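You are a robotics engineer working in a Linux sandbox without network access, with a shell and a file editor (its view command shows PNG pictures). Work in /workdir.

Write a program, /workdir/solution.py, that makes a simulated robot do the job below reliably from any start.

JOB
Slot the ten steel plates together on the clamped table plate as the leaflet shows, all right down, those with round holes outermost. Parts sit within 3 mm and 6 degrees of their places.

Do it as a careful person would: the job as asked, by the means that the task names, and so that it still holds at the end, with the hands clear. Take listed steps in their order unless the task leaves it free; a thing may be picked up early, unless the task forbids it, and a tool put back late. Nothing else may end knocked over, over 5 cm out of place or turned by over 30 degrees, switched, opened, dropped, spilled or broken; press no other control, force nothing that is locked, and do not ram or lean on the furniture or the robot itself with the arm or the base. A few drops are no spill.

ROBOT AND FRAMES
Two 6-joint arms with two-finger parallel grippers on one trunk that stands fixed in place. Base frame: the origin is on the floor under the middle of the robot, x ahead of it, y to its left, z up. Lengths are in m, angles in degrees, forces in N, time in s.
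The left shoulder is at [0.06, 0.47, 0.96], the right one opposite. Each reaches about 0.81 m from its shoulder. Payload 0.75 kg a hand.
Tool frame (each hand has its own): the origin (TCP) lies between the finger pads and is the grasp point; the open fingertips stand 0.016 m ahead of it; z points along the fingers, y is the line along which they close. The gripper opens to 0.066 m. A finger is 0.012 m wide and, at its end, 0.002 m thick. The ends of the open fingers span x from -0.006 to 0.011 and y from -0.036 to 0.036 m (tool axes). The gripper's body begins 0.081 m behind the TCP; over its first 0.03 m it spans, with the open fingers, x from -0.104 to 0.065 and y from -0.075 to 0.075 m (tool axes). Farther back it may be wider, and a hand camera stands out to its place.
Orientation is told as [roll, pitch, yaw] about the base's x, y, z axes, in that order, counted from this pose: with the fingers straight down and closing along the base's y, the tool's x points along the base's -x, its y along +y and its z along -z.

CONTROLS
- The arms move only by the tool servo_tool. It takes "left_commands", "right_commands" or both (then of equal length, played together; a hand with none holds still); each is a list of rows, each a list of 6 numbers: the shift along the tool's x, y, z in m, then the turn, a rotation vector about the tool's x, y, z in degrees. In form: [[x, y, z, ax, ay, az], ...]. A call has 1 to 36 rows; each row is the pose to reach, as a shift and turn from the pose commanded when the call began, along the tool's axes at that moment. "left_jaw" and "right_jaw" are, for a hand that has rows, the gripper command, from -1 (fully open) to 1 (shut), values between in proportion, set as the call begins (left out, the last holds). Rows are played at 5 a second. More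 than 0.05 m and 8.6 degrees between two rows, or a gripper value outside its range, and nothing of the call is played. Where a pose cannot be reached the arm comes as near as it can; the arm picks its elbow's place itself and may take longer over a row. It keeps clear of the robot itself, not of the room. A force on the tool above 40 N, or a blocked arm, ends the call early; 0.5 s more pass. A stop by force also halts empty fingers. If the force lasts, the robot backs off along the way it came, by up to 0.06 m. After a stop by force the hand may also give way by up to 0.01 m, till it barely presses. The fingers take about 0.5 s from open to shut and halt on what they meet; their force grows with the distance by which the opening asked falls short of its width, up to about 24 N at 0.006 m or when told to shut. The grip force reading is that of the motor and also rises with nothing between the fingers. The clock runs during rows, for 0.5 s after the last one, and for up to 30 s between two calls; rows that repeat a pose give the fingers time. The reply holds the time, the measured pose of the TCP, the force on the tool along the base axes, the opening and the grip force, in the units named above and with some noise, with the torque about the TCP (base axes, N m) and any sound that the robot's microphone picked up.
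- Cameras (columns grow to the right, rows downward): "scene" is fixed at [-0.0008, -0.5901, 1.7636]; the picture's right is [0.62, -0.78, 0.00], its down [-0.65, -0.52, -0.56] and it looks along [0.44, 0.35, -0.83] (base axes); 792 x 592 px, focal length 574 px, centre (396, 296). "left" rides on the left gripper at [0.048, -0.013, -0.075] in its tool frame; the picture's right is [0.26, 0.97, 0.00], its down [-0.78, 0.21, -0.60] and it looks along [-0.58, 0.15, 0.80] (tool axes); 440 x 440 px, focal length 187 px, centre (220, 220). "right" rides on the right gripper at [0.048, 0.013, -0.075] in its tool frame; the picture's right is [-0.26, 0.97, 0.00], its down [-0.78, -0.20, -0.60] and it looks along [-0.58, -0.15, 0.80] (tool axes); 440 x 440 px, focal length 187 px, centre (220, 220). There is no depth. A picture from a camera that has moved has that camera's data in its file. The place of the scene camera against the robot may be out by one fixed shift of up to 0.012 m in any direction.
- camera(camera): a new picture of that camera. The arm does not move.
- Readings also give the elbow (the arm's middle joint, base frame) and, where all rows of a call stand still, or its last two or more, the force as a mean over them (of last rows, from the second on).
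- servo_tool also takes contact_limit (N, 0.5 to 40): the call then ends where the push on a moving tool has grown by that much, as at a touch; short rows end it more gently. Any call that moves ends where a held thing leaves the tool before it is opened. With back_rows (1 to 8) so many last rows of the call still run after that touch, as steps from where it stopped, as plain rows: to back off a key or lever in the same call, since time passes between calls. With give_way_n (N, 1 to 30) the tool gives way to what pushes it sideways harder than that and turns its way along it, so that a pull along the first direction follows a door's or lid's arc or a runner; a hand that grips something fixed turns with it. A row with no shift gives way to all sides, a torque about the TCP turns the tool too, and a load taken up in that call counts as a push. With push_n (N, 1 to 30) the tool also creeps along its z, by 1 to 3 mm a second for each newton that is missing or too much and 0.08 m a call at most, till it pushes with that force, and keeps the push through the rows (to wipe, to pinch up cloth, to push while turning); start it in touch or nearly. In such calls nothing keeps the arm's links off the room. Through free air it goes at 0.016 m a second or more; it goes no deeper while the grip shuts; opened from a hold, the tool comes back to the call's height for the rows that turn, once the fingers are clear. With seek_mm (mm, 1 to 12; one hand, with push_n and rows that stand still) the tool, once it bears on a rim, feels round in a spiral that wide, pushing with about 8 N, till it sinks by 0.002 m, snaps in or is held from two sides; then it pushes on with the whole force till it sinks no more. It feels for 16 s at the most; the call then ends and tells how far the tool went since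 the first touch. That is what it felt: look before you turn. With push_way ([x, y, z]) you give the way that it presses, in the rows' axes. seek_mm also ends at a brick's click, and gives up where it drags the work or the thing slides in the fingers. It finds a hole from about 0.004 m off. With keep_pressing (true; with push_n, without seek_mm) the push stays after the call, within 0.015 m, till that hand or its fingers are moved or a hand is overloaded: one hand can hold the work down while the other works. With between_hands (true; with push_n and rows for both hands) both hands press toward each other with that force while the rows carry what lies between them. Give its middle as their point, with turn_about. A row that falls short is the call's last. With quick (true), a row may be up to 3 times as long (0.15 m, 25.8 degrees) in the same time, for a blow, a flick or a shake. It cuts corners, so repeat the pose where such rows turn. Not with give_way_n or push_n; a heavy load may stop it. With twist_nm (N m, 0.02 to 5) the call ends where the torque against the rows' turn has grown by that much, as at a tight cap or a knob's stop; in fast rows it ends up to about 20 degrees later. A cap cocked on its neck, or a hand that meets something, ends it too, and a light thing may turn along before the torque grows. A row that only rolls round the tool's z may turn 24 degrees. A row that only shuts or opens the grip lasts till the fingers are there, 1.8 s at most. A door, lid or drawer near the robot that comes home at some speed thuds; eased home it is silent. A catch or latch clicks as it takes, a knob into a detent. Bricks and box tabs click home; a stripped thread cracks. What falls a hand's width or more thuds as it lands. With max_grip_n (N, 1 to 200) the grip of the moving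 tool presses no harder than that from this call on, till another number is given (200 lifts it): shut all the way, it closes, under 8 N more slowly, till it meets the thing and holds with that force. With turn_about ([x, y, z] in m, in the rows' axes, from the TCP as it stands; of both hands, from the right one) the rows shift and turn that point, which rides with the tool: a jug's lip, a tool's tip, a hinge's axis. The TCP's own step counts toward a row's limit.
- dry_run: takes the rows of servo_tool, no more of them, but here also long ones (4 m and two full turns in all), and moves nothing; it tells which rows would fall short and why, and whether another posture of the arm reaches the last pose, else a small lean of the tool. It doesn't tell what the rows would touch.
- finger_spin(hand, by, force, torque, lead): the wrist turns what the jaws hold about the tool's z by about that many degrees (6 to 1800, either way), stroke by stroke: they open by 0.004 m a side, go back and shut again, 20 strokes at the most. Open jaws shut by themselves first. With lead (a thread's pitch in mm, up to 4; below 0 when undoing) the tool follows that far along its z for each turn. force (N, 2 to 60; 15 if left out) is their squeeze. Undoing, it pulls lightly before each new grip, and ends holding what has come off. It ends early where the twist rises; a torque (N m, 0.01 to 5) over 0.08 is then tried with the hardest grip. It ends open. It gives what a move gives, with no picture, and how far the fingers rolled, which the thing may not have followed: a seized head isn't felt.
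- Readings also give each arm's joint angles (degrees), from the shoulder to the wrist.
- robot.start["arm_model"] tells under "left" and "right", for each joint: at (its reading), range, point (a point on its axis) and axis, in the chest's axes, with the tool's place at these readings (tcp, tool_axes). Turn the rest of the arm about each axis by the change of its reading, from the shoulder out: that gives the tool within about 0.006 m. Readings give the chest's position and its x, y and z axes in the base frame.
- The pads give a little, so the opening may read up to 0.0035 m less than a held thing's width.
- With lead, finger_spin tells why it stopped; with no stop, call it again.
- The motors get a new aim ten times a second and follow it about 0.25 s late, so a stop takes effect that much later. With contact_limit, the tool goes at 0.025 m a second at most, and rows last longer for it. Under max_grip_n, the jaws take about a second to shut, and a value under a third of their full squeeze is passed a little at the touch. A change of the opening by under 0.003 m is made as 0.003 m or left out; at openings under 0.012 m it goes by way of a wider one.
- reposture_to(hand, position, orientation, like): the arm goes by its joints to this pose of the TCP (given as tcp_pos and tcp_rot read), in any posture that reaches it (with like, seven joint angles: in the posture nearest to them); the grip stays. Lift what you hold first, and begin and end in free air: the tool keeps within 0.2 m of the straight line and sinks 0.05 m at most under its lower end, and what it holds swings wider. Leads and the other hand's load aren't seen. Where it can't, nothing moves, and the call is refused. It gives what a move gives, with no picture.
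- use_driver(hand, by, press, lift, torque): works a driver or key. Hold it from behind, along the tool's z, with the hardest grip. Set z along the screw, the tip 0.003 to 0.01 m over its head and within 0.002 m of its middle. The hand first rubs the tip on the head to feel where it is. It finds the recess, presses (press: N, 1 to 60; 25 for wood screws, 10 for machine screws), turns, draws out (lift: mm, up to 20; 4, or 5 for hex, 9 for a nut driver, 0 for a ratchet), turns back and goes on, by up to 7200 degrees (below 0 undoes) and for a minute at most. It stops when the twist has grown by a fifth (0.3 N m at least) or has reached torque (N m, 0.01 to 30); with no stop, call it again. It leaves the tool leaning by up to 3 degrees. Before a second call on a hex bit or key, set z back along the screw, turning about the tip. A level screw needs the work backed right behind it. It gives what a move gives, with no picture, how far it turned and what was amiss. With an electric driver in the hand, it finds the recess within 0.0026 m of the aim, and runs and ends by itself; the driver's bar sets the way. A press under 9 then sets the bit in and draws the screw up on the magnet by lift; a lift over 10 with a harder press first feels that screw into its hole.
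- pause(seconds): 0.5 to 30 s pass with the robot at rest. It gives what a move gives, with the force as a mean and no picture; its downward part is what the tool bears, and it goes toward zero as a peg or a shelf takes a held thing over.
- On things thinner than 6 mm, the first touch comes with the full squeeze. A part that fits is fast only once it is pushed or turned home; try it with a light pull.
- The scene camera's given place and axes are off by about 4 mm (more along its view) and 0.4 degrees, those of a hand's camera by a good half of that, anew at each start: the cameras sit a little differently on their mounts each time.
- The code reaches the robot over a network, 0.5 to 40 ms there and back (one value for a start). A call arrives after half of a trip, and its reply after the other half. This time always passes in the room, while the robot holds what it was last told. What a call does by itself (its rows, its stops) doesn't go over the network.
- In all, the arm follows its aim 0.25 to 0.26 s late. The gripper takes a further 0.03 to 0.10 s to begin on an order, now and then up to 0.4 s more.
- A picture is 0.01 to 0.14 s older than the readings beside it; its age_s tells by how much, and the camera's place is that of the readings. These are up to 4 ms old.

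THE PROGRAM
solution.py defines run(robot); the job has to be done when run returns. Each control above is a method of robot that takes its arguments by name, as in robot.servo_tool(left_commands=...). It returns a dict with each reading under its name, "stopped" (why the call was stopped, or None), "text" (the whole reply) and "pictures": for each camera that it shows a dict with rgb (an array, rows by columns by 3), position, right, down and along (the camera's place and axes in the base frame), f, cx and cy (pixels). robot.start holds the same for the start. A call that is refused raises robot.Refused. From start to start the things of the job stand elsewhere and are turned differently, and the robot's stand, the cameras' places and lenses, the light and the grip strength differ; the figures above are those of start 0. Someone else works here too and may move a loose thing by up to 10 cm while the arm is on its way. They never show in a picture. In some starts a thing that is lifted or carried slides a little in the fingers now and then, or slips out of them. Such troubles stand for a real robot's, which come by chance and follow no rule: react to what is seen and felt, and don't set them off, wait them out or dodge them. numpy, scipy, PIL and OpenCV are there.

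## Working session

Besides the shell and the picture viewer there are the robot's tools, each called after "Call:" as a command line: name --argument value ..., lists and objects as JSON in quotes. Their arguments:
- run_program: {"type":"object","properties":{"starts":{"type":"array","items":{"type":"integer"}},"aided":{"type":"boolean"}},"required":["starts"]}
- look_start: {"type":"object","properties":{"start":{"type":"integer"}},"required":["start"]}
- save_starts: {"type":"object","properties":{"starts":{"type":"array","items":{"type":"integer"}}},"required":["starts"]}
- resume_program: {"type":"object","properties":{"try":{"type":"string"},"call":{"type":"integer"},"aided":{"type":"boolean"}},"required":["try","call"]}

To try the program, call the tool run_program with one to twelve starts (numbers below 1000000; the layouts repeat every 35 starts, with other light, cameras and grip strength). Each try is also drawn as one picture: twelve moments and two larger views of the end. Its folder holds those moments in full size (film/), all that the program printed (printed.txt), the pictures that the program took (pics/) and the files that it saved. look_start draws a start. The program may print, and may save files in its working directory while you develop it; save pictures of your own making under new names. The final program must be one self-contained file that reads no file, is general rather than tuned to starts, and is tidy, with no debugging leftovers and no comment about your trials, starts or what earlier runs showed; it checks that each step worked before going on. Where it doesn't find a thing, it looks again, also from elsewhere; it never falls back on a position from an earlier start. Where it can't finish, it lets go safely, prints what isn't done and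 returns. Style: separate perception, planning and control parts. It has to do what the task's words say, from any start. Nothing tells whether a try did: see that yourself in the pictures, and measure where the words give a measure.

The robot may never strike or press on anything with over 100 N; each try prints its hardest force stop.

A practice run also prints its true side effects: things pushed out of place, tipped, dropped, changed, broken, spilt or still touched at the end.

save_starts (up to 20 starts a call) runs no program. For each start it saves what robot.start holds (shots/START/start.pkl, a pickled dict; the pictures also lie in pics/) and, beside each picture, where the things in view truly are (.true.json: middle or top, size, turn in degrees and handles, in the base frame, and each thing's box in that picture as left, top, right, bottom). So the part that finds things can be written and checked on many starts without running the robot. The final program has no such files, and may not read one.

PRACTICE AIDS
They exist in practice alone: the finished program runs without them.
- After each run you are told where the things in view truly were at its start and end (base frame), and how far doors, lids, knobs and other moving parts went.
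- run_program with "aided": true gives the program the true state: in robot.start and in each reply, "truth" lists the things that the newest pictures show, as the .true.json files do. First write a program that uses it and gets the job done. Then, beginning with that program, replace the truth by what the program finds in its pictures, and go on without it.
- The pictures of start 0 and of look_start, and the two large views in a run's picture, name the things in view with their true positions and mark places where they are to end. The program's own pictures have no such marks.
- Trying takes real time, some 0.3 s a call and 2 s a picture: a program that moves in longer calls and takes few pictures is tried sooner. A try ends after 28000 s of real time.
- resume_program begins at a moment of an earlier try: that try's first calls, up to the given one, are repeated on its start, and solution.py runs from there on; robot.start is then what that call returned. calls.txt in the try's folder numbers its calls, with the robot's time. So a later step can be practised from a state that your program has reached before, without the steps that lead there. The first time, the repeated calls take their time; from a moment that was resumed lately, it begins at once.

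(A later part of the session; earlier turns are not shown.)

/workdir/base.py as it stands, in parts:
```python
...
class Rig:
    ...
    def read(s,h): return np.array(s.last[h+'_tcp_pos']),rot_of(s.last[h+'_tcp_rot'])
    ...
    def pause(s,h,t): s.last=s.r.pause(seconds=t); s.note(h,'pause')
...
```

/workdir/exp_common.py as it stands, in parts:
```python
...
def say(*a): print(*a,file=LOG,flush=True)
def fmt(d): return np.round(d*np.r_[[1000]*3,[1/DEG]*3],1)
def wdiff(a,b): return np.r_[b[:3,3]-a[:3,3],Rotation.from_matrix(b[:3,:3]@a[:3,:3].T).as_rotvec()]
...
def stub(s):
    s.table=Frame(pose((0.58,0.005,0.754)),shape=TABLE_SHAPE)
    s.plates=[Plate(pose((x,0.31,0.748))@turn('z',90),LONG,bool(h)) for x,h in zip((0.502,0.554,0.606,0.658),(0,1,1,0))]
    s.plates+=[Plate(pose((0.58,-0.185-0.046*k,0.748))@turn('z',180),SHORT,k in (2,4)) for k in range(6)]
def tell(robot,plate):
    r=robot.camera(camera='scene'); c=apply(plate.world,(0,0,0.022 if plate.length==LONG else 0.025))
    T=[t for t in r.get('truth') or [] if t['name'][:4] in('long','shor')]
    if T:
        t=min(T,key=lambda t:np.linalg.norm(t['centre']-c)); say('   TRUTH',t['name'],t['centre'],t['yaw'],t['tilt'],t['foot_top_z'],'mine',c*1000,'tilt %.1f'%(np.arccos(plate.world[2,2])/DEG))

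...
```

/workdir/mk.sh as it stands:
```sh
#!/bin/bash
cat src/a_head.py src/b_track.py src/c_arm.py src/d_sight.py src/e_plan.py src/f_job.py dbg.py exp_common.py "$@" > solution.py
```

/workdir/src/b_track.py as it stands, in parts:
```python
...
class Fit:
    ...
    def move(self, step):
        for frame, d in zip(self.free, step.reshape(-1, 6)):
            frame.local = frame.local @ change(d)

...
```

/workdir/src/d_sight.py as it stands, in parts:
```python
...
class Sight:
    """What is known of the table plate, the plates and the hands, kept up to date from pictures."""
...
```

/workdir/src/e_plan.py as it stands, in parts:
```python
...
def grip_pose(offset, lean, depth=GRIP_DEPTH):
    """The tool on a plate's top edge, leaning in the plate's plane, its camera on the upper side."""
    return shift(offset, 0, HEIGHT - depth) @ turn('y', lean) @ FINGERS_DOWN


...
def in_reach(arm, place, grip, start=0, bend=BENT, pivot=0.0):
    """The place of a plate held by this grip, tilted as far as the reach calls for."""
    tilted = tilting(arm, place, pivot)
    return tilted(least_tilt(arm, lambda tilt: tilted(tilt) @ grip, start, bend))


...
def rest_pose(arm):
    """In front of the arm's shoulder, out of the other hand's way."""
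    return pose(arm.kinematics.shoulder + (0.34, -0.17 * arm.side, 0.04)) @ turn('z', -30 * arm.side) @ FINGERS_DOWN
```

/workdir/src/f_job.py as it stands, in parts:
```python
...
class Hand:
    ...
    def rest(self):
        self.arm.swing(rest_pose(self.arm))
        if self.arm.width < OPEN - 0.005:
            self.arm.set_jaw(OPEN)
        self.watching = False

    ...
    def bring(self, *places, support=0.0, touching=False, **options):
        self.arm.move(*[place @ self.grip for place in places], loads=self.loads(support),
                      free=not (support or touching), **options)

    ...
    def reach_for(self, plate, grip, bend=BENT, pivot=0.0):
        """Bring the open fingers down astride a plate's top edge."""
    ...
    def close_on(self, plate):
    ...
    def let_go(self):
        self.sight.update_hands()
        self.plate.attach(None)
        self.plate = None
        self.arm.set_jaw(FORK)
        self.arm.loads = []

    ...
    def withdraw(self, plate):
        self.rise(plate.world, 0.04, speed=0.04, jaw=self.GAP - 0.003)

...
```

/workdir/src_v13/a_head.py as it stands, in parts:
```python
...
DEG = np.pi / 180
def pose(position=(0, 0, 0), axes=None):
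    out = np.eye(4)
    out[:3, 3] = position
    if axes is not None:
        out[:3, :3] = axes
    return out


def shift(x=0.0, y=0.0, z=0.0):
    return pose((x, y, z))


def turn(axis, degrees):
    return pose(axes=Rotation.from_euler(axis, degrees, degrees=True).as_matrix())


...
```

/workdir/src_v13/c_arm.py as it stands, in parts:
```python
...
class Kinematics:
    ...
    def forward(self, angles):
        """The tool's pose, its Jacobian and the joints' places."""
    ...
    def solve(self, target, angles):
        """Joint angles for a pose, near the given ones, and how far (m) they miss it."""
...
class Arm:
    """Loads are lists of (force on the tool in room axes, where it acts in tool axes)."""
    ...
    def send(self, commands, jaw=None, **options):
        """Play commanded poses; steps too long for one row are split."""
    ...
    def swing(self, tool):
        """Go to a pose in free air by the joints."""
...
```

```bash
cd /workdir; paste runs/016_start10/log.txt runs/016_start11/log.txt | cut -c1-170
```

```text
   go l [ 0.   0.6 -1.1  0.1 -0.1 -0.2] q [ 26.  62.  33.  26.  58. 102.] F [-18.4, 9.0, 0.0] w 0.0661	   go l [ 1.1 -0.9  1.4 -0.1 -0.3  0.2] q [ 26.  62.  33.  26.  58.
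step 0.3 cmd 32.60 q 33.07 -> 33.07 lag 0.47 sh 62.27 w5 lag 0.25	step 0.3 cmd 32.61 q 33.36 -> 33.37 lag 0.75 sh 62.48 w5 lag -0.35
step 0.3 cmd 32.90 q 33.39 -> 33.40 lag 0.50 sh 62.17 w5 lag -0.26	step 0.3 cmd 32.92 q 33.60 -> 33.70 lag 0.78 sh 62.40 w5 lag -0.31
step 0.3 cmd 33.20 q 33.39 -> 33.39 lag 0.19 sh 62.33 w5 lag -0.00	step 0.3 cmd 33.23 q 34.85 -> 35.00 lag 1.77 sh 62.53 w5 lag -0.82
step 0.3 cmd 33.51 q 34.27 -> 34.27 lag 0.77 sh 62.22 w5 lag -0.27	step 0.3 cmd 33.53 q 33.96 -> 33.97 lag 0.44 sh 62.56 w5 lag 0.13
step 0.3 cmd 33.81 q 34.16 -> 34.16 lag 0.35 sh 62.26 w5 lag 0.06	step 0.3 cmd 33.84 q 34.92 -> 34.92 lag 1.08 sh 62.57 w5 lag -0.51
step 0.3 cmd 34.11 q 35.21 -> 35.21 lag 1.10 sh 62.43 w5 lag -0.45	step 0.3 cmd 34.14 q 35.01 -> 35.01 lag 0.87 sh 62.54 w5 lag -0.55
step 0.3 cmd 34.41 q 34.84 -> 34.84 lag 0.43 sh 62.48 w5 lag -0.04	step 0.3 cmd 34.44 q 35.37 -> 35.37 lag 0.93 sh 62.67 w5 lag -0.34
step 0.3 cmd 34.72 q 35.88 -> 35.88 lag 1.16 sh 62.46 w5 lag -0.50	step 0.3 cmd 34.75 q 35.97 -> 35.97 lag 1.22 sh 62.68 w5 lag -0.49
step -0.3 cmd 34.42 q 34.96 -> 34.96 lag 0.54 sh 62.50 w5 lag 0.08	step -0.3 cmd 34.45 q 35.07 -> 34.79 lag 0.34 sh 62.69 w5 lag 0.25
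step -0.3 cmd 34.12 q 34.61 -> 34.61 lag 0.49 sh 62.54 w5 lag 0.23	step -0.3 cmd 34.16 q 34.98 -> 34.98 lag 0.83 sh 62.62 w5 lag -0.17
step -0.3 cmd 33.83 q 34.67 -> 34.72 lag 0.90 sh 62.37 w5 lag -0.09	step -0.3 cmd 33.86 q 34.41 -> 34.41 lag 0.55 sh 62.57 w5 lag 0.17
step -0.3 cmd 33.53 q 33.30 -> 33.30 lag -0.23 sh 62.66 w5 lag 0.66	step -0.3 cmd 33.56 q 34.65 -> 34.65 lag 1.08 sh 62.48 w5 lag -0.29
step -0.3 cmd 33.23 q 33.47 -> 33.47 lag 0.24 sh 62.68 w5 lag 0.31	step -0.3 cmd 33.27 q 33.68 -> 33.59 lag 0.32 sh 62.48 w5 lag 0.18
step -0.3 cmd 32.93 q 33.54 -> 33.54 lag 0.61 sh 62.64 w5 lag 0.26	step -0.3 cmd 32.97 q 33.55 -> 33.63 lag 0.66 sh 62.41 w5 lag -0.05
step -0.3 cmd 32.64 q 33.70 -> 33.70 lag 1.06 sh 62.56 w5 lag -0.23	step -0.3 cmd 32.68 q 33.68 -> 33.68 lag 1.01 sh 62.55 w5 lag -0.56
step -0.3 cmd 32.35 q 33.15 -> 33.27 lag 0.92 sh 62.58 w5 lag -0.02	step -0.3 cmd 32.38 q 33.92 -> 33.92 lag 1.54 sh 62.36 w5 lag -0.61
step -0.3 cmd 32.06 q 33.68 -> 33.68 lag 1.62 sh 62.52 w5 lag -0.59	step -0.3 cmd 32.09 q 33.21 -> 33.22 lag 1.13 sh 62.47 w5 lag -0.25
step -0.3 cmd 31.76 q 32.51 -> 32.51 lag 0.75 sh 62.58 w5 lag 0.02	step -0.3 cmd 31.79 q 32.73 -> 32.73 lag 0.94 sh 62.35 w5 lag -0.14
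step -0.3 cmd 31.47 q 32.81 -> 32.90 lag 1.43 sh 62.51 w5 lag -0.59	step -0.3 cmd 31.50 q 31.77 -> 32.03 lag 0.54 sh 62.24 w5 lag 0.31
step -0.3 cmd 31.18 q 32.29 -> 32.23 lag 1.05 sh 62.62 w5 lag -0.15	step -0.3 cmd 31.21 q 33.03 -> 33.19 lag 1.98 sh 62.32 w5 lag -0.79
step 0.3 cmd 31.49 q 33.37 -> 33.37 lag 1.87 sh 62.56 w5 lag -0.72	step 0.3 cmd 31.52 q 33.15 -> 33.15 lag 1.63 sh 62.35 w5 lag -0.71
step 0.3 cmd 31.80 q 33.01 -> 33.01 lag 1.21 sh 62.66 w5 lag -0.24	step 0.3 cmd 31.82 q 33.86 -> 33.90 lag 2.07 sh 62.39 w5 lag -0.89
step 0.3 cmd 32.11 q 33.05 -> 33.05 lag 0.95 sh 62.69 w5 lag -0.30	step 0.3 cmd 32.14 q 33.97 -> 33.97 lag 1.83 sh 62.52 w5 lag -0.66
step 0.3 cmd 32.42 q 34.09 -> 34.09 lag 1.67 sh 62.64 w5 lag -0.83	step 0.3 cmd 32.45 q 34.03 -> 34.03 lag 1.57 sh 62.59 w5 lag -0.67
step 0.3 cmd 32.72 q 35.10 -> 35.18 lag 2.46 sh 62.68 w5 lag -1.33	step 0.3 cmd 32.76 q 33.86 -> 33.86 lag 1.10 sh 62.68 w5 lag -0.38
step 0.3 cmd 33.02 q 35.16 -> 35.16 lag 2.13 sh 62.67 w5 lag -1.09	step 0.3 cmd 33.06 q 34.88 -> 34.80 lag 1.74 sh 62.77 w5 lag -0.70
step 0.3 cmd 33.33 q 34.11 -> 34.11 lag 0.78 sh 62.73 w5 lag -0.09	step 0.3 cmd 33.37 q 34.88 -> 34.88 lag 1.51 sh 62.56 w5 lag -0.57
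step 0.3 cmd 33.64 q 35.15 -> 35.15 lag 1.51 sh 62.65 w5 lag -0.61	step 0.3 cmd 33.67 q 34.97 -> 34.97 lag 1.29 sh 62.61 w5 lag -0.55
step 0.3 cmd 33.94 q 34.92 -> 34.92 lag 0.98 sh 62.77 w5 lag -0.43	step 0.3 cmd 33.99 q 35.61 -> 35.61 lag 1.62 sh 62.84 w5 lag -0.67
step 0.3 cmd 34.25 q 36.17 -> 36.17 lag 1.92 sh 62.62 w5 lag -1.08	step 0.3 cmd 34.30 q 35.84 -> 35.84 lag 1.55 sh 62.74 w5 lag -0.85
ramp -2.5/2 cmd 31.77 q 33.16 -> 33.16 lag 1.39 sh 62.75 w5 lag -0.30	ramp -2.5/2 cmd 31.80 q 32.95 -> 32.91 lag 1.11 sh 62.43 w5 lag -0.40
ramp 2.5/2 cmd 34.27 q 35.20 -> 35.24 lag 0.97 sh 62.65 w5 lag -0.18	ramp 2.5/2 cmd 34.30 q 36.18 -> 36.32 lag 2.02 sh 62.79 w5 lag -0.86
ramp -2.5/2 cmd 31.78 q 33.10 -> 32.93 lag 1.15 sh 62.46 w5 lag -0.06	ramp -2.5/2 cmd 31.81 q 32.99 -> 32.97 lag 1.16 sh 62.31 w5 lag -0.28
ramp 2.5/2 cmd 34.29 q 35.72 -> 35.68 lag 1.39 sh 62.70 w5 lag -0.53	ramp 2.5/2 cmd 34.31 q 35.28 -> 35.24 lag 0.93 sh 62.62 w5 lag -0.32
ramp -2.5/6 cmd 31.80 q 33.23 -> 33.03 lag 1.23 sh 62.57 w5 lag -0.08	ramp -2.5/6 cmd 31.82 q 32.55 -> 32.54 lag 0.72 sh 62.29 w5 lag 0.13
ramp 2.5/6 cmd 34.30 q 34.79 -> 34.88 lag 0.58 sh 62.76 w5 lag -0.33	ramp 2.5/6 cmd 34.32 q 35.15 -> 35.15 lag 0.83 sh 63.03 w5 lag -0.34
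ramp -2.5/6 cmd 31.81 q 33.56 -> 33.56 lag 1.74 sh 62.55 w5 lag -0.36	ramp -2.5/6 cmd 31.83 q 33.30 -> 33.31 lag 1.47 sh 62.59 w5 lag -0.59
ramp 2.5/6 cmd 34.32 q 34.93 -> 34.93 lag 0.62 sh 62.69 w5 lag -0.16	ramp 2.5/6 cmd 34.34 q 35.77 -> 35.90 lag 1.56 sh 63.00 w5 lag -0.73
ramp -2.5/16 cmd 31.82 q 32.85 -> 32.85 lag 1.02 sh 62.39 w5 lag -0.05	ramp -2.5/16 cmd 31.84 q 32.81 -> 32.81 lag 0.97 sh 62.51 w5 lag -0.06
ramp 2.5/16 cmd 34.33 q 35.43 -> 35.43 lag 1.09 sh 62.80 w5 lag -0.22	ramp 2.5/16 cmd 34.35 q 35.69 -> 35.69 lag 1.34 sh 62.80 w5 lag -0.65
ramp -2.5/16 cmd 31.84 q 32.96 -> 32.96 lag 1.13 sh 62.63 w5 lag 0.05	ramp -2.5/16 cmd 31.86 q 33.39 -> 33.39 lag 1.53 sh 62.28 w5 lag -0.13
ramp 2.5/16 cmd 34.35 q 35.55 -> 35.55 lag 1.20 sh 62.61 w5 lag -0.40	ramp 2.5/16 cmd 34.37 q 35.59 -> 35.47 lag 1.10 sh 62.97 w5 lag -0.42
```

```bash
cd /workdir; cat > exp8.py <<'E'
def run2(robot):
    L,R=Arm(robot,'left'),Arm(robot,'right'); K=L.kinematics
    L.swing(rest_pose(L))
    seat=pose((0.655,0.075,0.754+0.07))@turn('z',90)
    g=grip_pose(0.03,32)
    def lag(): return np.degrees(L.angles-K.solve(L.command,L.angles)[0])
    def series(tag,rows_of,n=14):
        out=[]
        for i in range(n):
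            L.send(rows_of(i)); out.append(lag())
        out=np.array(out); say(tag,'elbow',out[:,2]); say('      mean',out.mean(0),'sd',out.std(0),'sd diff',np.diff(out,axis=0).std(0)/1.414)
    def by(d,j=2):
        e=np.zeros(6); e[j]=DEG; return K.forward(K.solve(L.command,L.angles)[0]+e*d)[0]
    for bend in (33,55):
        L.move(in_reach(L,seat,g,15,bend)@g)
        series('1 zero',lambda i:[L.command])
        series('5 zero',lambda i:[L.command]*5)
        series('tiny',lambda i:[by(0.02*(-1)**i)]*2)
        series('updown1',lambda i:[by(1.0*(-1)**i)]*2)
        series('updown1 hold6',lambda i:[by(1.0*(-1)**i)]*7)
        series('roll',lambda i:[by(1.0*(-1)**i,5)]*2)
    L.swing(rest_pose(L))
E
./mk.sh exp8.py
```

```text
(no output)
```

Call:
run_program --starts '[10]' --aided true

```text
start 10: the program ran to its end; ended at 207 s after 172 calls; force stops 0; side effects: none; picture: runs/017_start10/film.png
truly, at the start (base frame, m): long holed plate middle [0.606, 0.31, 0.77], turned -90.0 degrees; long plain rib middle [0.502, 0.31, 0.77], turned -90.0 degrees; long plain rib middle [0.658, 0.31, 0.77], turned -90.0 degrees; long holed plate middle [0.554, 0.31, 0.77], turned -90.0 degrees; short holed plate middle [0.58, -0.277, 0.773], turned 0.0 degrees; short plain rib middle [0.58, -0.185, 0.773], turned 0.0 degrees; short plain rib middle [0.58, -0.231, 0.773], turned 0.0 degrees; short plain rib middle [0.58, -0.323, 0.773], turned 0.0 degrees; short plain rib middle [0.58, -0.415, 0.773], turned 0.0 degrees; short holed plate middle [0.58, -0.369, 0.773], turned 0.0 degrees; green tray middle [0.6, -0.625, 0.757], turned -90.0 degrees
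truly, at the end (base frame, m): long holed plate middle [0.606, 0.31, 0.77], turned -90.0 degrees; long plain rib middle [0.502, 0.31, 0.77], turned -90.0 degrees; long plain rib middle [0.658, 0.31, 0.77], turned -90.0 degrees; long holed plate middle [0.554, 0.31, 0.77], turned -90.0 degrees; short holed plate middle [0.58, -0.277, 0.773], turned 0.0 degrees; short plain rib middle [0.58, -0.185, 0.773], turned 0.0 degrees; short plain rib middle [0.58, -0.231, 0.773], turned 0.0 degrees; short plain rib middle [0.58, -0.323, 0.773], turned 0.0 degrees; short plain rib middle [0.58, -0.415, 0.773], turned 0.0 degrees; short holed plate middle [0.58, -0.369, 0.773], turned 0.0 degrees; green tray middle [0.6, -0.625, 0.757], turned -90.0 degrees
```

```bash
cd /workdir; cat runs/017_start10/log.txt | cut -c1-190
```

```text
   go l [ 0.1  0.8 -0.7  0.1 -0.2 -0.2] q [ 26.  61.  34.  25.  58. 102.] F [-18.0, 8.9, -0.2] w 0.0661
1 zero elbow [1.25 1.25 1.25 1.25 1.25 1.25 1.25 1.25 1.25 1.25 1.25 1.25 1.25 1.25]
      mean [-0.18  0.33  1.25  0.04  0.02 -0.55] sd [0. 0. 0. 0. 0. 0.] sd diff [0. 0. 0. 0. 0. 0.]
5 zero elbow [1.25 1.25 1.25 1.25 1.25 1.25 1.25 1.25 1.25 1.25 1.25 1.25 1.25 1.25]
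      mean [-0.18  0.33  1.25  0.04  0.02 -0.55] sd [0. 0. 0. 0. 0. 0.] sd diff [0. 0. 0. 0. 0. 0.]
tiny elbow [1.23 1.15 1.13 1.14 1.12 1.14 1.12 1.13 1.11 1.13 1.1  1.12 1.1  1.12]
      mean [-0.18  0.38  1.13  0.02  0.08 -0.53] sd [0.   0.01 0.03 0.   0.02 0.01] sd diff [0.   0.01 0.02 0.   0.01 0.  ]
updown1 elbow [0.52 1.39 0.95 0.47 0.59 0.42 1.13 0.89 0.62 0.34 0.39 1.36 0.5  1.39]
      mean [-0.08  0.8   0.78 -0.11 -0.03 -0.06] sd [0.02 0.12 0.38 0.12 0.21 0.14] sd diff [0.02 0.05 0.41 0.07 0.26 0.1 ]
updown1 hold6 elbow [0.21 0.95 0.67 1.34 0.62 1.01 1.   0.29 0.67 0.72 0.61 0.93 0.6  0.27]
      mean [-0.07  0.92  0.71 -0.23 -0.11  0.06] sd [0.02 0.08 0.31 0.1  0.23 0.11] sd diff [0.02 0.1  0.32 0.1  0.24 0.11]
roll elbow [ 0.54  0.64  0.98  0.74 -0.01  0.14 -0.   -0.02  0.57  0.31  0.5   0.33  0.8   0.62]
      mean [-0.04  0.92  0.44 -0.13  0.1   0.02] sd [0.01 0.07 0.31 0.06 0.2  0.31] sd diff [0.01 0.07 0.24 0.05 0.15 0.37]
   go l [ 0.1 -0.1  0.7 -0.1 -0.   0. ] q [28. 51. 55. 28. 39. 93.] F [17.2, -8.2, -2.0] w 0.0661
1 zero elbow [-0.01 -0.01 -0.01 -0.01 -0.01 -0.01 -0.01 -0.01 -0.01 -0.01 -0.01 -0.01 -0.01 -0.01]
      mean [-0.15  3.   -0.01 -0.18  0.24  0.15] sd [0. 0. 0. 0. 0. 0.] sd diff [0. 0. 0. 0. 0. 0.]
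5 zero elbow [-0.01 -0.01 -0.01 -0.01  0.03  0.03  0.03  0.03  0.03  0.03  0.03  0.03  0.03  0.03]
      mean [-0.15  2.99  0.02 -0.18  0.23  0.15] sd [0.   0.01 0.02 0.   0.01 0.  ] sd diff [0.   0.   0.01 0.   0.   0.  ]
tiny elbow [ 0.01  0.02 -0.    0.01 -0.01  0.   -0.02 -0.01 -0.03 -0.02 -0.04 -0.02 -0.05 -0.03]
      mean [-0.15  3.   -0.01 -0.18  0.24  0.16] sd [0.   0.01 0.02 0.01 0.01 0.01] sd diff [0.   0.   0.01 0.   0.   0.  ]
updown1 elbow [-0.29  0.78  0.09  1.09  0.53  0.48  0.02  0.49  0.11  0.75  0.15  0.38  0.02  0.5 ]
      mean [-0.03  2.84  0.36 -0.29  0.1   0.26] sd [0.03 0.09 0.36 0.2  0.16 0.2 ] sd diff [0.02 0.05 0.42 0.25 0.16 0.22]
updown1 hold6 elbow [ 0.14  0.67  0.11  0.47  0.01  0.82  0.16  0.31 -0.21  0.72 -0.16  0.91 -0.15  0.91]
      mean [-0.01  2.81  0.34 -0.13  0.18  0.07] sd [0.01 0.04 0.39 0.24 0.12 0.2 ] sd diff [0.01 0.05 0.53 0.25 0.1  0.2 ]
roll elbow [0.57 0.45 0.5  0.54 0.38 0.34 0.34 0.39 0.49 0.4  0.37 0.49 0.19 0.11]
      mean [-0.01  2.85  0.4  -0.11  0.22  0.01] sd [0.02 0.04 0.12 0.21 0.14 0.31] sd diff [0.01 0.03 0.08 0.23 0.1  0.37]
```

```bash
cd /workdir; python3 - <<'E'
s=open('exp8.py').read()
a=s.index("    for bend in (33,55):"); b=s.index("    L.swing(rest_pose(L))\n",a)
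s=s[:a]+'''    for bend in (33,):
        L.move(in_reach(L,seat,g,15,bend)@g)
        for size,n in ((1.5,36),(1.5,15),(1.5,8)):
            series('ramp %.1f/%d'%(size,n),lambda i:[by(size*(-1)**i*(k+1)/n) for k in range(n)],12)
        series('roll 1/30',lambda i:[by(1.0*(-1)**i*(k+1)/30,5) for k in range(30)],8)
        series('stairs 0.05',lambda i:[by(0.05)],40)
        series('stairs -0.1',lambda i:[by(-0.1)],30)
        series('roll stairs',lambda i:[by(0.1,5)],20)
'''+s[b:]
open('exp8.py','w').write(s)
E
./mk.sh exp8.py
```

```text
(no output)
```

Call:
run_program --starts '[10]' --aided true

```text
start 10: the program ran to its end; ended at 291 s after 137 calls; force stops 0; side effects: none; picture: runs/018_start10/film.png
truly, at the start (base frame, m): long holed plate middle [0.606, 0.31, 0.77], turned -90.0 degrees; long plain rib middle [0.502, 0.31, 0.77], turned -90.0 degrees; long plain rib middle [0.658, 0.31, 0.77], turned -90.0 degrees; long holed plate middle [0.554, 0.31, 0.77], turned -90.0 degrees; short holed plate middle [0.58, -0.277, 0.773], turned 0.0 degrees; short plain rib middle [0.58, -0.185, 0.773], turned 0.0 degrees; short plain rib middle [0.58, -0.231, 0.773], turned 0.0 degrees; short plain rib middle [0.58, -0.323, 0.773], turned 0.0 degrees; short plain rib middle [0.58, -0.415, 0.773], turned 0.0 degrees; short holed plate middle [0.58, -0.369, 0.773], turned 0.0 degrees; green tray middle [0.6, -0.625, 0.757], turned -90.0 degrees
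truly, at the end (base frame, m): long holed plate middle [0.606, 0.31, 0.77], turned -90.0 degrees; long plain rib middle [0.502, 0.31, 0.77], turned -90.0 degrees; long plain rib middle [0.658, 0.31, 0.77], turned -90.0 degrees; long holed plate middle [0.554, 0.31, 0.77], turned -90.0 degrees; short holed plate middle [0.58, -0.277, 0.773], turned 0.0 degrees; short plain rib middle [0.58, -0.185, 0.773], turned 0.0 degrees; short plain rib middle [0.58, -0.231, 0.773], turned 0.0 degrees; short plain rib middle [0.58, -0.323, 0.773], turned 0.0 degrees; short plain rib middle [0.58, -0.415, 0.773], turned 0.0 degrees; short holed plate middle [0.58, -0.369, 0.773], turned 0.0 degrees; green tray middle [0.6, -0.625, 0.757], turned -90.0 degrees; red tray middle [0.48, 0.67, 0.752], turned -90.0 degrees
```

```bash
cd /workdir; cat runs/018_start10/log.txt | cut -c1-220
```

```text
   go l [ 0.   0.1 -0.8  0.  -0.2 -0.2] q [ 26.  61.  34.  25.  58. 102.] F [-17.5, 8.6, -0.1] w 0.0661
ramp 1.5/36 elbow [-0.29  0.59  0.65 -0.13  0.26  0.53  0.14  0.43  0.5   0.66  0.24  0.6 ]
      mean [-0.02  1.26  0.35 -0.25  0.15  0.09] sd [0.02 0.16 0.3  0.13 0.23 0.13] sd diff [0.02 0.08 0.31 0.11 0.25 0.13]
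ramp 1.5/15 elbow [ 0.96  0.58  0.52  0.04  0.74 -0.27  0.3   0.83  0.78  0.53  1.08  0.29]
      mean [ 0.02  1.4   0.53 -0.15 -0.03 -0.07] sd [0.03 0.06 0.37 0.17 0.33 0.19] sd diff [0.02 0.06 0.39 0.2  0.37 0.18]
ramp 1.5/8 elbow [ 0.4   0.72  0.69 -0.31  0.59 -0.41 -0.07 -0.44 -0.01 -0.02 -0.61 -0.36]
      mean [ 0.04  1.5   0.01 -0.28  0.3   0.05] sd [0.01 0.11 0.45 0.12 0.39 0.2 ] sd diff [0.02 0.13 0.41 0.14 0.44 0.24]
roll 1/30 elbow [-0.26 -0.15 -0.1  -0.7   0.52  0.59 -0.2  -0.09]
      mean [ 0.04  1.48 -0.05 -0.29  0.26  0.17] sd [0.01 0.05 0.39 0.1  0.33 0.28] sd diff [0.01 0.04 0.42 0.11 0.36 0.39]
stairs 0.05 elbow [-0.2  -0.25 -0.06  0.21  1.15  1.02  0.96  0.9   0.84  0.78 -0.45 -0.34 -0.39 -0.44 -0.5  -0.55 -0.27 -0.33  0.73  0.29  0.18  0.13  0.07  0.22  0.14  0.09  0.03 -0.2  -0.51 -0.48 -0.26 -0.31 -0.36
 -1.32 -1.57 -1.66 -1.72 -1.77 -0.72 -0.77]
      mean [ 0.03  1.61 -0.19 -0.19  0.19  0.1 ] sd [0.01 0.07 0.73 0.18 0.43 0.27] sd diff [0.01 0.04 0.29 0.07 0.19 0.1 ]
stairs -0.1 elbow [-0.67 -0.97 -0.86 -1.38 -1.43 -1.85 -1.76 -2.02 -2.48 -1.86 -0.52 -0.43 -1.23 -1.33 -1.63 -2.19 -2.64 -2.8  -1.72 -1.63 -1.69 -1.65 -2.41 -2.56 -2.84 -2.68 -4.02 -1.99 -2.02 -2.19]
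      mean [ 0.02  2.21 -1.85 -0.34  1.29  0.55] sd [0.02 0.36 0.77 0.19 0.52 0.26] sd diff [0.01 0.1  0.46 0.1  0.33 0.14]
roll stairs elbow [-2.19 -2.29 -2.46 -2.47 -2.49 -2.5  -2.24 -2.25 -2.26 -2.27 -2.54 -2.55 -2.56 -2.58 -2.6  -2.47 -2.48 -2.49 -2.52 -2.41]
      mean [-0.    2.93 -2.43 -0.45  1.57  0.49] sd [0.01 0.06 0.13 0.04 0.09 0.12] sd diff [0.01 0.04 0.07 0.03 0.05 0.11]
```

```bash
cd /workdir; python3 - <<'E'
s=open('exp8.py').read()
a=s.index("    for bend in (33,):"); b=s.index("    L.swing(rest_pose(L))\n",a)
s=s[:a]+'''    for T in (rest_pose(L),in_reach(L,seat,g,15,36)@g):
        L.move(T); home=L.command; say(L.reply['text'][:900])
        def ref(tag):
            for _ in range(3):
                c=K.solve(home,L.angles)[0]
                L.send([K.forward(c+np.array([2,-5,4,3,3,3])*DEG*k/4)[0] for k in (1,2,3,4,4,4,3,2,1,0,0)])
                say(tag,fmt(wdiff(home,L.reading)),lag())
        ref('start')
        for i in range(30): L.send([by(-0.1)])
        L.send([home]); ref('after stairs -0.1')
        for i in range(30): L.send([shift(0.0003,0,0)@L.command])
        L.send([home]); ref('after stairs x')
        for i in range(16): L.send([by(1.0*(-1)**i)])
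        L.send([home]); ref('after updown')
'''+s[b:]
open('exp8.py','w').write(s)
E
./mk.sh exp8.py
```

```text
(no output)
```

Call:
run_program --starts '[10]' --aided true

```text
start 10: the program ran to its end; ended at 193 s after 186 calls; force stops 0; side effects: none; picture: runs/019_start10/film.png
truly, at the start (base frame, m): long holed plate middle [0.606, 0.31, 0.77], turned -90.0 degrees; long plain rib middle [0.502, 0.31, 0.77], turned -90.0 degrees; long plain rib middle [0.658, 0.31, 0.77], turned -90.0 degrees; long holed plate middle [0.554, 0.31, 0.77], turned -90.0 degrees; short holed plate middle [0.58, -0.277, 0.773], turned 0.0 degrees; short plain rib middle [0.58, -0.185, 0.773], turned 0.0 degrees; short plain rib middle [0.58, -0.231, 0.773], turned 0.0 degrees; short plain rib middle [0.58, -0.323, 0.773], turned 0.0 degrees; short plain rib middle [0.58, -0.415, 0.773], turned 0.0 degrees; short holed plate middle [0.58, -0.369, 0.773], turned 0.0 degrees; green tray middle [0.6, -0.625, 0.757], turned -90.0 degrees
truly, at the end (base frame, m): long holed plate middle [0.606, 0.31, 0.77], turned -90.0 degrees; long plain rib middle [0.502, 0.31, 0.77], turned -90.0 degrees; long plain rib middle [0.658, 0.31, 0.77], turned -90.0 degrees; long holed plate middle [0.554, 0.31, 0.77], turned -90.0 degrees; short holed plate middle [0.58, -0.277, 0.773], turned 0.0 degrees; short plain rib middle [0.58, -0.185, 0.773], turned 0.0 degrees; short plain rib middle [0.58, -0.231, 0.773], turned 0.0 degrees; short plain rib middle [0.58, -0.323, 0.773], turned 0.0 degrees; short plain rib middle [0.58, -0.415, 0.773], turned 0.0 degrees; short holed plate middle [0.58, -0.369, 0.773], turned 0.0 degrees; green tray middle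 [0.6, -0.625, 0.757], turned -90.0 degrees; red tray middle [0.48, 0.67, 0.752], turned -90.0 degrees
```

```bash
cd /workdir; cat runs/019_start10/log.txt | cut -c1-320
```

```text
   go l [-0.3 -0.5  0.4 -0.  -0.2 -0.1] q [27.  5. 96. -0. 79. -3.] F [9.3, -5.6, 1.6] w 0.0661
time_s: 2.8
left_tcp_pos: [0.3996, 0.2994, 1.0004]
left_tcp_rot: [0.1, -0.2, -30.1]
left_wrist_force: [9.3, -5.6, 1.6]
left_mean force: [9.41, -5.17, 2.06]
left_moment: [0.17, 0.22, 0.03]
left_width: 0.0661
left_gripper_force: 0.1
left_joint angles: [26.7, 4.8, 0.0, 95.6, -0.1, 79.5, -3.4]
left_elbow: [0.1351, 0.4321, 1.2539]
right_tcp_pos: [0.3048, -0.7375, 1.0024]
right_tcp_rot: [1.6, 1.3, 0.0]
right_wrist_force: [0.5, 0.4, -0.4]
right_mean force: [-0.28, 1.22, -0.57]
right_moment: [0.03, 0.11, -0.02]
right_width: 0.0661
right_gripper_force: 0.1
right_joint angles: [-47.6, 2.9, 0.0, 97.5, 0.1, 81.6, -47.7]
right_elbow: [0.1098, -0.5249, 1.2569]
left joints allow a turn about the tool's z of: [170.0, -170.0]
chest position: [-0.0001, -0.0001, 0.96]
chest axes: [[1.0, 0.0, 0.0], [0.0, 1.0, 0.0], [0.0, 0.0, 1.0]]
start [-5.   0.4 -4.6  0.7  1.3  0. ] [ 0.3   0.19  0.62 -0.04  0.62  0.31]
start [-4.4  1.5 -5.   0.6  1.1  0. ] [ 0.1   0.08  0.83 -0.02  0.31  0.11]
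start [-4.6  1.1 -4.8  0.6  1.1  0.1] [ 0.17  0.08  0.8  -0.03  0.35  0.28]
after stairs -0.1 [-6.1  1.2 -5.2  0.6  1.1  0.2] [ 0.26 -0.17  1.19 -0.03  0.21  0.47]
after stairs -0.1 [-5.7  1.2 -5.5  0.7  1.3  0.1] [ 0.24  0.04  0.99 -0.04  0.4   0.35]
after stairs -0.1 [-5.7  1.5 -5.8  0.6  1.2  0. ] [ 0.19 -0.04  1.15 -0.03  0.22  0.21]
after stairs x [-4.6  2.7 -5.3  0.7  1.1  0.1] [ 0.01  0.02  0.97 -0.13  0.33  0.14]
after stairs x [-4.1  1.6 -5.2  0.7  1.1  0.1] [ 0.12  0.19  0.73 -0.13  0.39  0.25]
after stairs x [-4.4  1.8 -5.   0.7  1.1  0. ] [ 0.12  0.12  0.79 -0.13  0.41  0.15]
after updown [-4.9  2.4 -5.5  0.5  1.1  0.1] [-0.04 -0.05  1.1   0.08  0.18  0.05]
after updown [-4.9  2.  -4.6  0.5  1.1 -0.1] [ 0.01 -0.05  0.92  0.08  0.36 -0.1 ]
after updown [-4.2  1.7 -5.2  0.5  1.2  0.1] [0.01 0.17 0.76 0.07 0.4  0.1 ]
   go l [ 1.1  1.8 -0.4  0.  -0.2 -0. ] q [ 26.  59.  37.  26.  56. 101.] F [-20.1, 9.8, 0.7] w 0.0661
time_s: 99.8
left_tcp_pos: [0.6415, 0.1068, 0.8672]
left_tcp_rot: [-21.7, 30.1, 78.7]
left_wrist_force: [-20.1, 9.8, 0.7]
left_mean force: [-17.85, 8.74, 0.16]
left_moment: [-0.09, -0.09, 0.04]
left_width: 0.0661
left_gripper_force: 0.0
left_joint angles: [26.0, 59.4, 0.0, 37.1, 25.6, 55.7, 101.3]
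left_elbow: [0.3192, 0.3429, 1.0608]
right_tcp_pos: [0.3048, -0.7376, 1.0025]
right_tcp_rot: [1.6, 1.3, 0.0]
right_wrist_force: [0.1, 1.4, -0.4]
right_mean force: [-0.12, 0.84, -0.15]
right_moment: [0.02, 0.06, -0.03]
right_width: 0.0661
right_gripper_force: 0.0
right_joint angles: [-47.6, 2.9, 0.0, 97.5, 0.1, 81.6, -47.7]
right_elbow: [0.1098, -0.5249, 1.2569]
left joints allow a turn about the tool's z of: [270.0, -70.0]
chest position: [-0.0001, -0.0001, 0.96]
chest axes: [[1.0, 0.0, 0.0], [0.0, 1.0, 0.0], [0.0, 0.0, 1.0]]
start [ -4.6   1.2 -12.    0.6   1.5   0.1] [ 0.07  0.23  1.38  0.1  -0.1   0.08]
start [ -4.2   1.3 -12.4   0.5   1.7  -0.1] [-0.03  0.73  0.45  0.21  0.61  0.14]
start [ -3.    2.1 -10.6   0.7   1.1  -0. ] [-0.02  0.33  0.95 -0.12  0.01 -0.06]
after stairs -0.1 [ -3.7   1.7 -11.5   0.9   1.1  -0.4] [ 0.04  0.51  0.69 -0.22  0.33 -0.24]
after stairs -0.1 [ -3.2   1.9 -12.    0.7   1.1  -0.2] [-0.02  0.46  0.95  0.02 -0.02 -0.35]
after stairs -0.1 [ -4.3   2.7 -12.5   0.9   1.5  -0.1] [-0.03  0.33  1.17 -0.14  0.24 -0.01]
after stairs x [ -4.6   3.4 -13.4   1.    1.5  -0.2] [-0.06  0.21  1.55 -0.1   0.08 -0.27]
after stairs x [ -4.6   3.2 -13.7   0.9   1.7  -0.2] [-0.1   0.55  0.91 -0.04  0.6  -0.1 ]
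after stairs x [ -5.    3.3 -13.8   0.7   1.7  -0.2] [-0.13  0.22  1.67  0.3   0.1  -0.4 ]
after updown [ -3.4   3.2 -12.9   0.7   1.4  -0.2] [-0.18  0.54  0.92  0.22  0.29 -0.4 ]
after updown [ -2.9   3.6 -12.5   1.    1.3  -0.4] [-0.15  0.72  0.38 -0.26  0.66 -0.29]
after updown [ -3.9   4.  -13.2   0.6   1.7  -0.3] [-0.28  0.5   1.02  0.42  0.51 -0.5 ]
```

```bash
cd /workdir; cat > exp9.py <<'E'
def run2(robot):
    L,R=Arm(robot,'left'),Arm(robot,'right'); S=Sight(robot,[L,R]); stub(S)
    HL,HR=Hand(L,S),Hand(R,S); HL.helper,HR.helper=HR,HL
    HL.rest(); p=S.plates[1]; home=p.world
    for offset,lean,depth in ((0.05,32,0.004),(0.07,32,0.004),(0.07,32,0.014),(0.10,32,0.014),(0.10,32,0.004)):
        say('=== ',offset,lean,depth)
        HL.reach_for(p,grip_pose(offset,lean,depth)); HL.close_on(p); say('grip force',L.reply['left_gripper_force'])
        start=HL.place
        HL.bring(shift(z=0.014)@start,speed=0.03,touching=True); tell(robot,p)
        L.reply=robot.pause(seconds=3); tell(robot,p)
        HL.bring(shift(z=-0.001)@start,speed=0.03,support=3)
        HL.let_go(); p.local=home; HL.withdraw(p)
E
./mk.sh exp9.py
```

```text
(no output)
```

Call:
run_program --starts '[10,11]' --aided true

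```text
start 10: the program ran to its end; ended at 109 s after 67 calls; force stops 0; side effects: none; picture: runs/020_start10/film.png
truly, at the start (base frame, m): long holed plate middle [0.606, 0.31, 0.77], turned -90.0 degrees; long plain rib middle [0.502, 0.31, 0.77], turned -90.0 degrees; long plain rib middle [0.658, 0.31, 0.77], turned -90.0 degrees; long holed plate middle [0.554, 0.31, 0.77], turned -90.0 degrees; short holed plate middle [0.58, -0.277, 0.773], turned 0.0 degrees; short plain rib middle [0.58, -0.185, 0.773], turned 0.0 degrees; short plain rib middle [0.58, -0.231, 0.773], turned 0.0 degrees; short plain rib middle [0.58, -0.323, 0.773], turned 0.0 degrees; short plain rib middle [0.58, -0.415, 0.773], turned 0.0 degrees; short holed plate middle [0.58, -0.369, 0.773], turned 0.0 degrees; green tray middle [0.6, -0.625, 0.757], turned -90.0 degrees
truly, at the end (base frame, m): long holed plate middle [0.606, 0.31, 0.77], turned -90.0 degrees; long plain rib middle [0.502, 0.31, 0.77], turned -90.0 degrees; long plain rib middle [0.658, 0.31, 0.77], turned -90.0 degrees; long holed plate middle [0.554, 0.311, 0.77], turned -90.0 degrees; short holed plate middle [0.58, -0.277, 0.773], turned 0.0 degrees; short plain rib middle [0.58, -0.185, 0.773], turned 0.0 degrees; short plain rib middle [0.58, -0.231, 0.773], turned 0.0 degrees; short plain rib middle [0.58, -0.323, 0.773], turned 0.0 degrees; short plain rib middle [0.58, -0.415, 0.773], turned 0.0 degrees; short holed plate middle [0.58, -0.369, 0.773], turned 0.0 degrees; green tray middle [0.6, -0.625, 0.757], turned -90.0 degrees

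start 11: the program ran to its end; ended at 29 s after 19 calls; force stops 0; side effects: none; picture: runs/020_start11/film.png
truly, at the start (base frame, m): long holed plate middle [0.606, 0.31, 0.77], turned -90.0 degrees; long plain rib middle [0.502, 0.31, 0.77], turned -90.0 degrees; long plain rib middle [0.658, 0.31, 0.77], turned -90.0 degrees; long holed plate middle [0.554, 0.31, 0.77], turned -90.0 degrees; short holed plate middle [0.58, -0.277, 0.773], turned 0.0 degrees; short plain rib middle [0.58, -0.185, 0.773], turned 0.0 degrees; short plain rib middle [0.58, -0.231, 0.773], turned 0.0 degrees; short plain rib middle [0.58, -0.323, 0.773], turned 0.0 degrees; short plain rib middle [0.58, -0.415, 0.773], turned 0.0 degrees; short holed plate middle [0.58, -0.369, 0.773], turned 0.0 degrees
truly, at the end (base frame, m): long holed plate middle [0.606, 0.31, 0.77], turned -90.0 degrees; long plain rib middle [0.502, 0.31, 0.77], turned -90.0 degrees; long plain rib middle [0.658, 0.31, 0.77], turned -90.0 degrees; long holed plate middle [0.556, 0.31, 0.777], turned -91.0 degrees; short holed plate middle [0.58, -0.277, 0.773], turned 0.0 degrees; short plain rib middle [0.58, -0.185, 0.773], turned 0.0 degrees; short plain rib middle [0.58, -0.231, 0.773], turned 0.0 degrees; short plain rib middle [0.58, -0.323, 0.773], turned 0.0 degrees; short plain rib middle [0.58, -0.415, 0.773], turned 0.0 degrees; short holed plate middle [0.58, -0.369, 0.773], turned 0.0 degrees; red tray middle [0.48, 0.67, 0.752], turned -90.0 degrees
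Trouble('the plate is not where it was')
```

```bash
cd /workdir; grep -h -E "===|TRUTH|force|Trouble" runs/020_start1[01]/log.txt | cut -c1-150
```

```text
===  0.05 32 0.004
grip force 25.3
   TRUTH long holed plate [0.553, 0.312, 0.78] -90.0 3 [0.745, 0.816] mine [554.61 309.97 769.98] tilt 0.3
   TRUTH long holed plate [0.553, 0.312, 0.78] -90.0 5 [0.741, 0.818] mine [554.61 309.97 769.98] tilt 0.3
===  0.07 32 0.004
grip force 25.0
   TRUTH long holed plate [0.553, 0.313, 0.78] -90.0 5 [0.741, 0.819] mine [553.43 310.87 770.  ] tilt 0.2
   TRUTH long holed plate [0.553, 0.313, 0.78] -90.0 5 [0.741, 0.819] mine [553.43 310.87 770.  ] tilt 0.2
===  0.07 32 0.014
grip force 24.6
   TRUTH long holed plate [0.553, 0.313, 0.779] -90.0 4 [0.741, 0.816] mine [554.64 311.45 770.08] tilt 0.3
   TRUTH long holed plate [0.553, 0.313, 0.779] -90.0 4 [0.741, 0.817] mine [554.64 311.45 770.08] tilt 0.3
===  0.1 32 0.014
grip force 25.4
   TRUTH long holed plate [0.554, 0.312, 0.779] -90.0 5 [0.741, 0.818] mine [554.5  311.68 770.17] tilt 0.2
   TRUTH long holed plate [0.554, 0.312, 0.779] -90.0 5 [0.741, 0.818] mine [554.5  311.68 770.17] tilt 0.2
===  0.1 32 0.004
grip force 24.9
   TRUTH long holed plate [0.554, 0.312, 0.779] -90.0 5 [0.741, 0.818] mine [554.96 311.26 769.98] tilt 0.3
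   TRUTH long holed plate [0.554, 0.312, 0.779] -90.0 5 [0.741, 0.818] mine [554.96 311.26 769.98] tilt 0.3
===  0.05 32 0.004
grip force 23.5
   TRUTH long holed plate [0.555, 0.312, 0.782] -90.0 1 [0.75, 0.813] mine [553.94 309.6  770.05] tilt 0.2
   TRUTH long holed plate [0.555, 0.312, 0.782] -90.0 1 [0.75, 0.813] mine [553.94 309.6  770.05] tilt 0.2
===  0.07 32 0.004
run / run2 / g / reach_for Trouble('the plate is not where it was')
```

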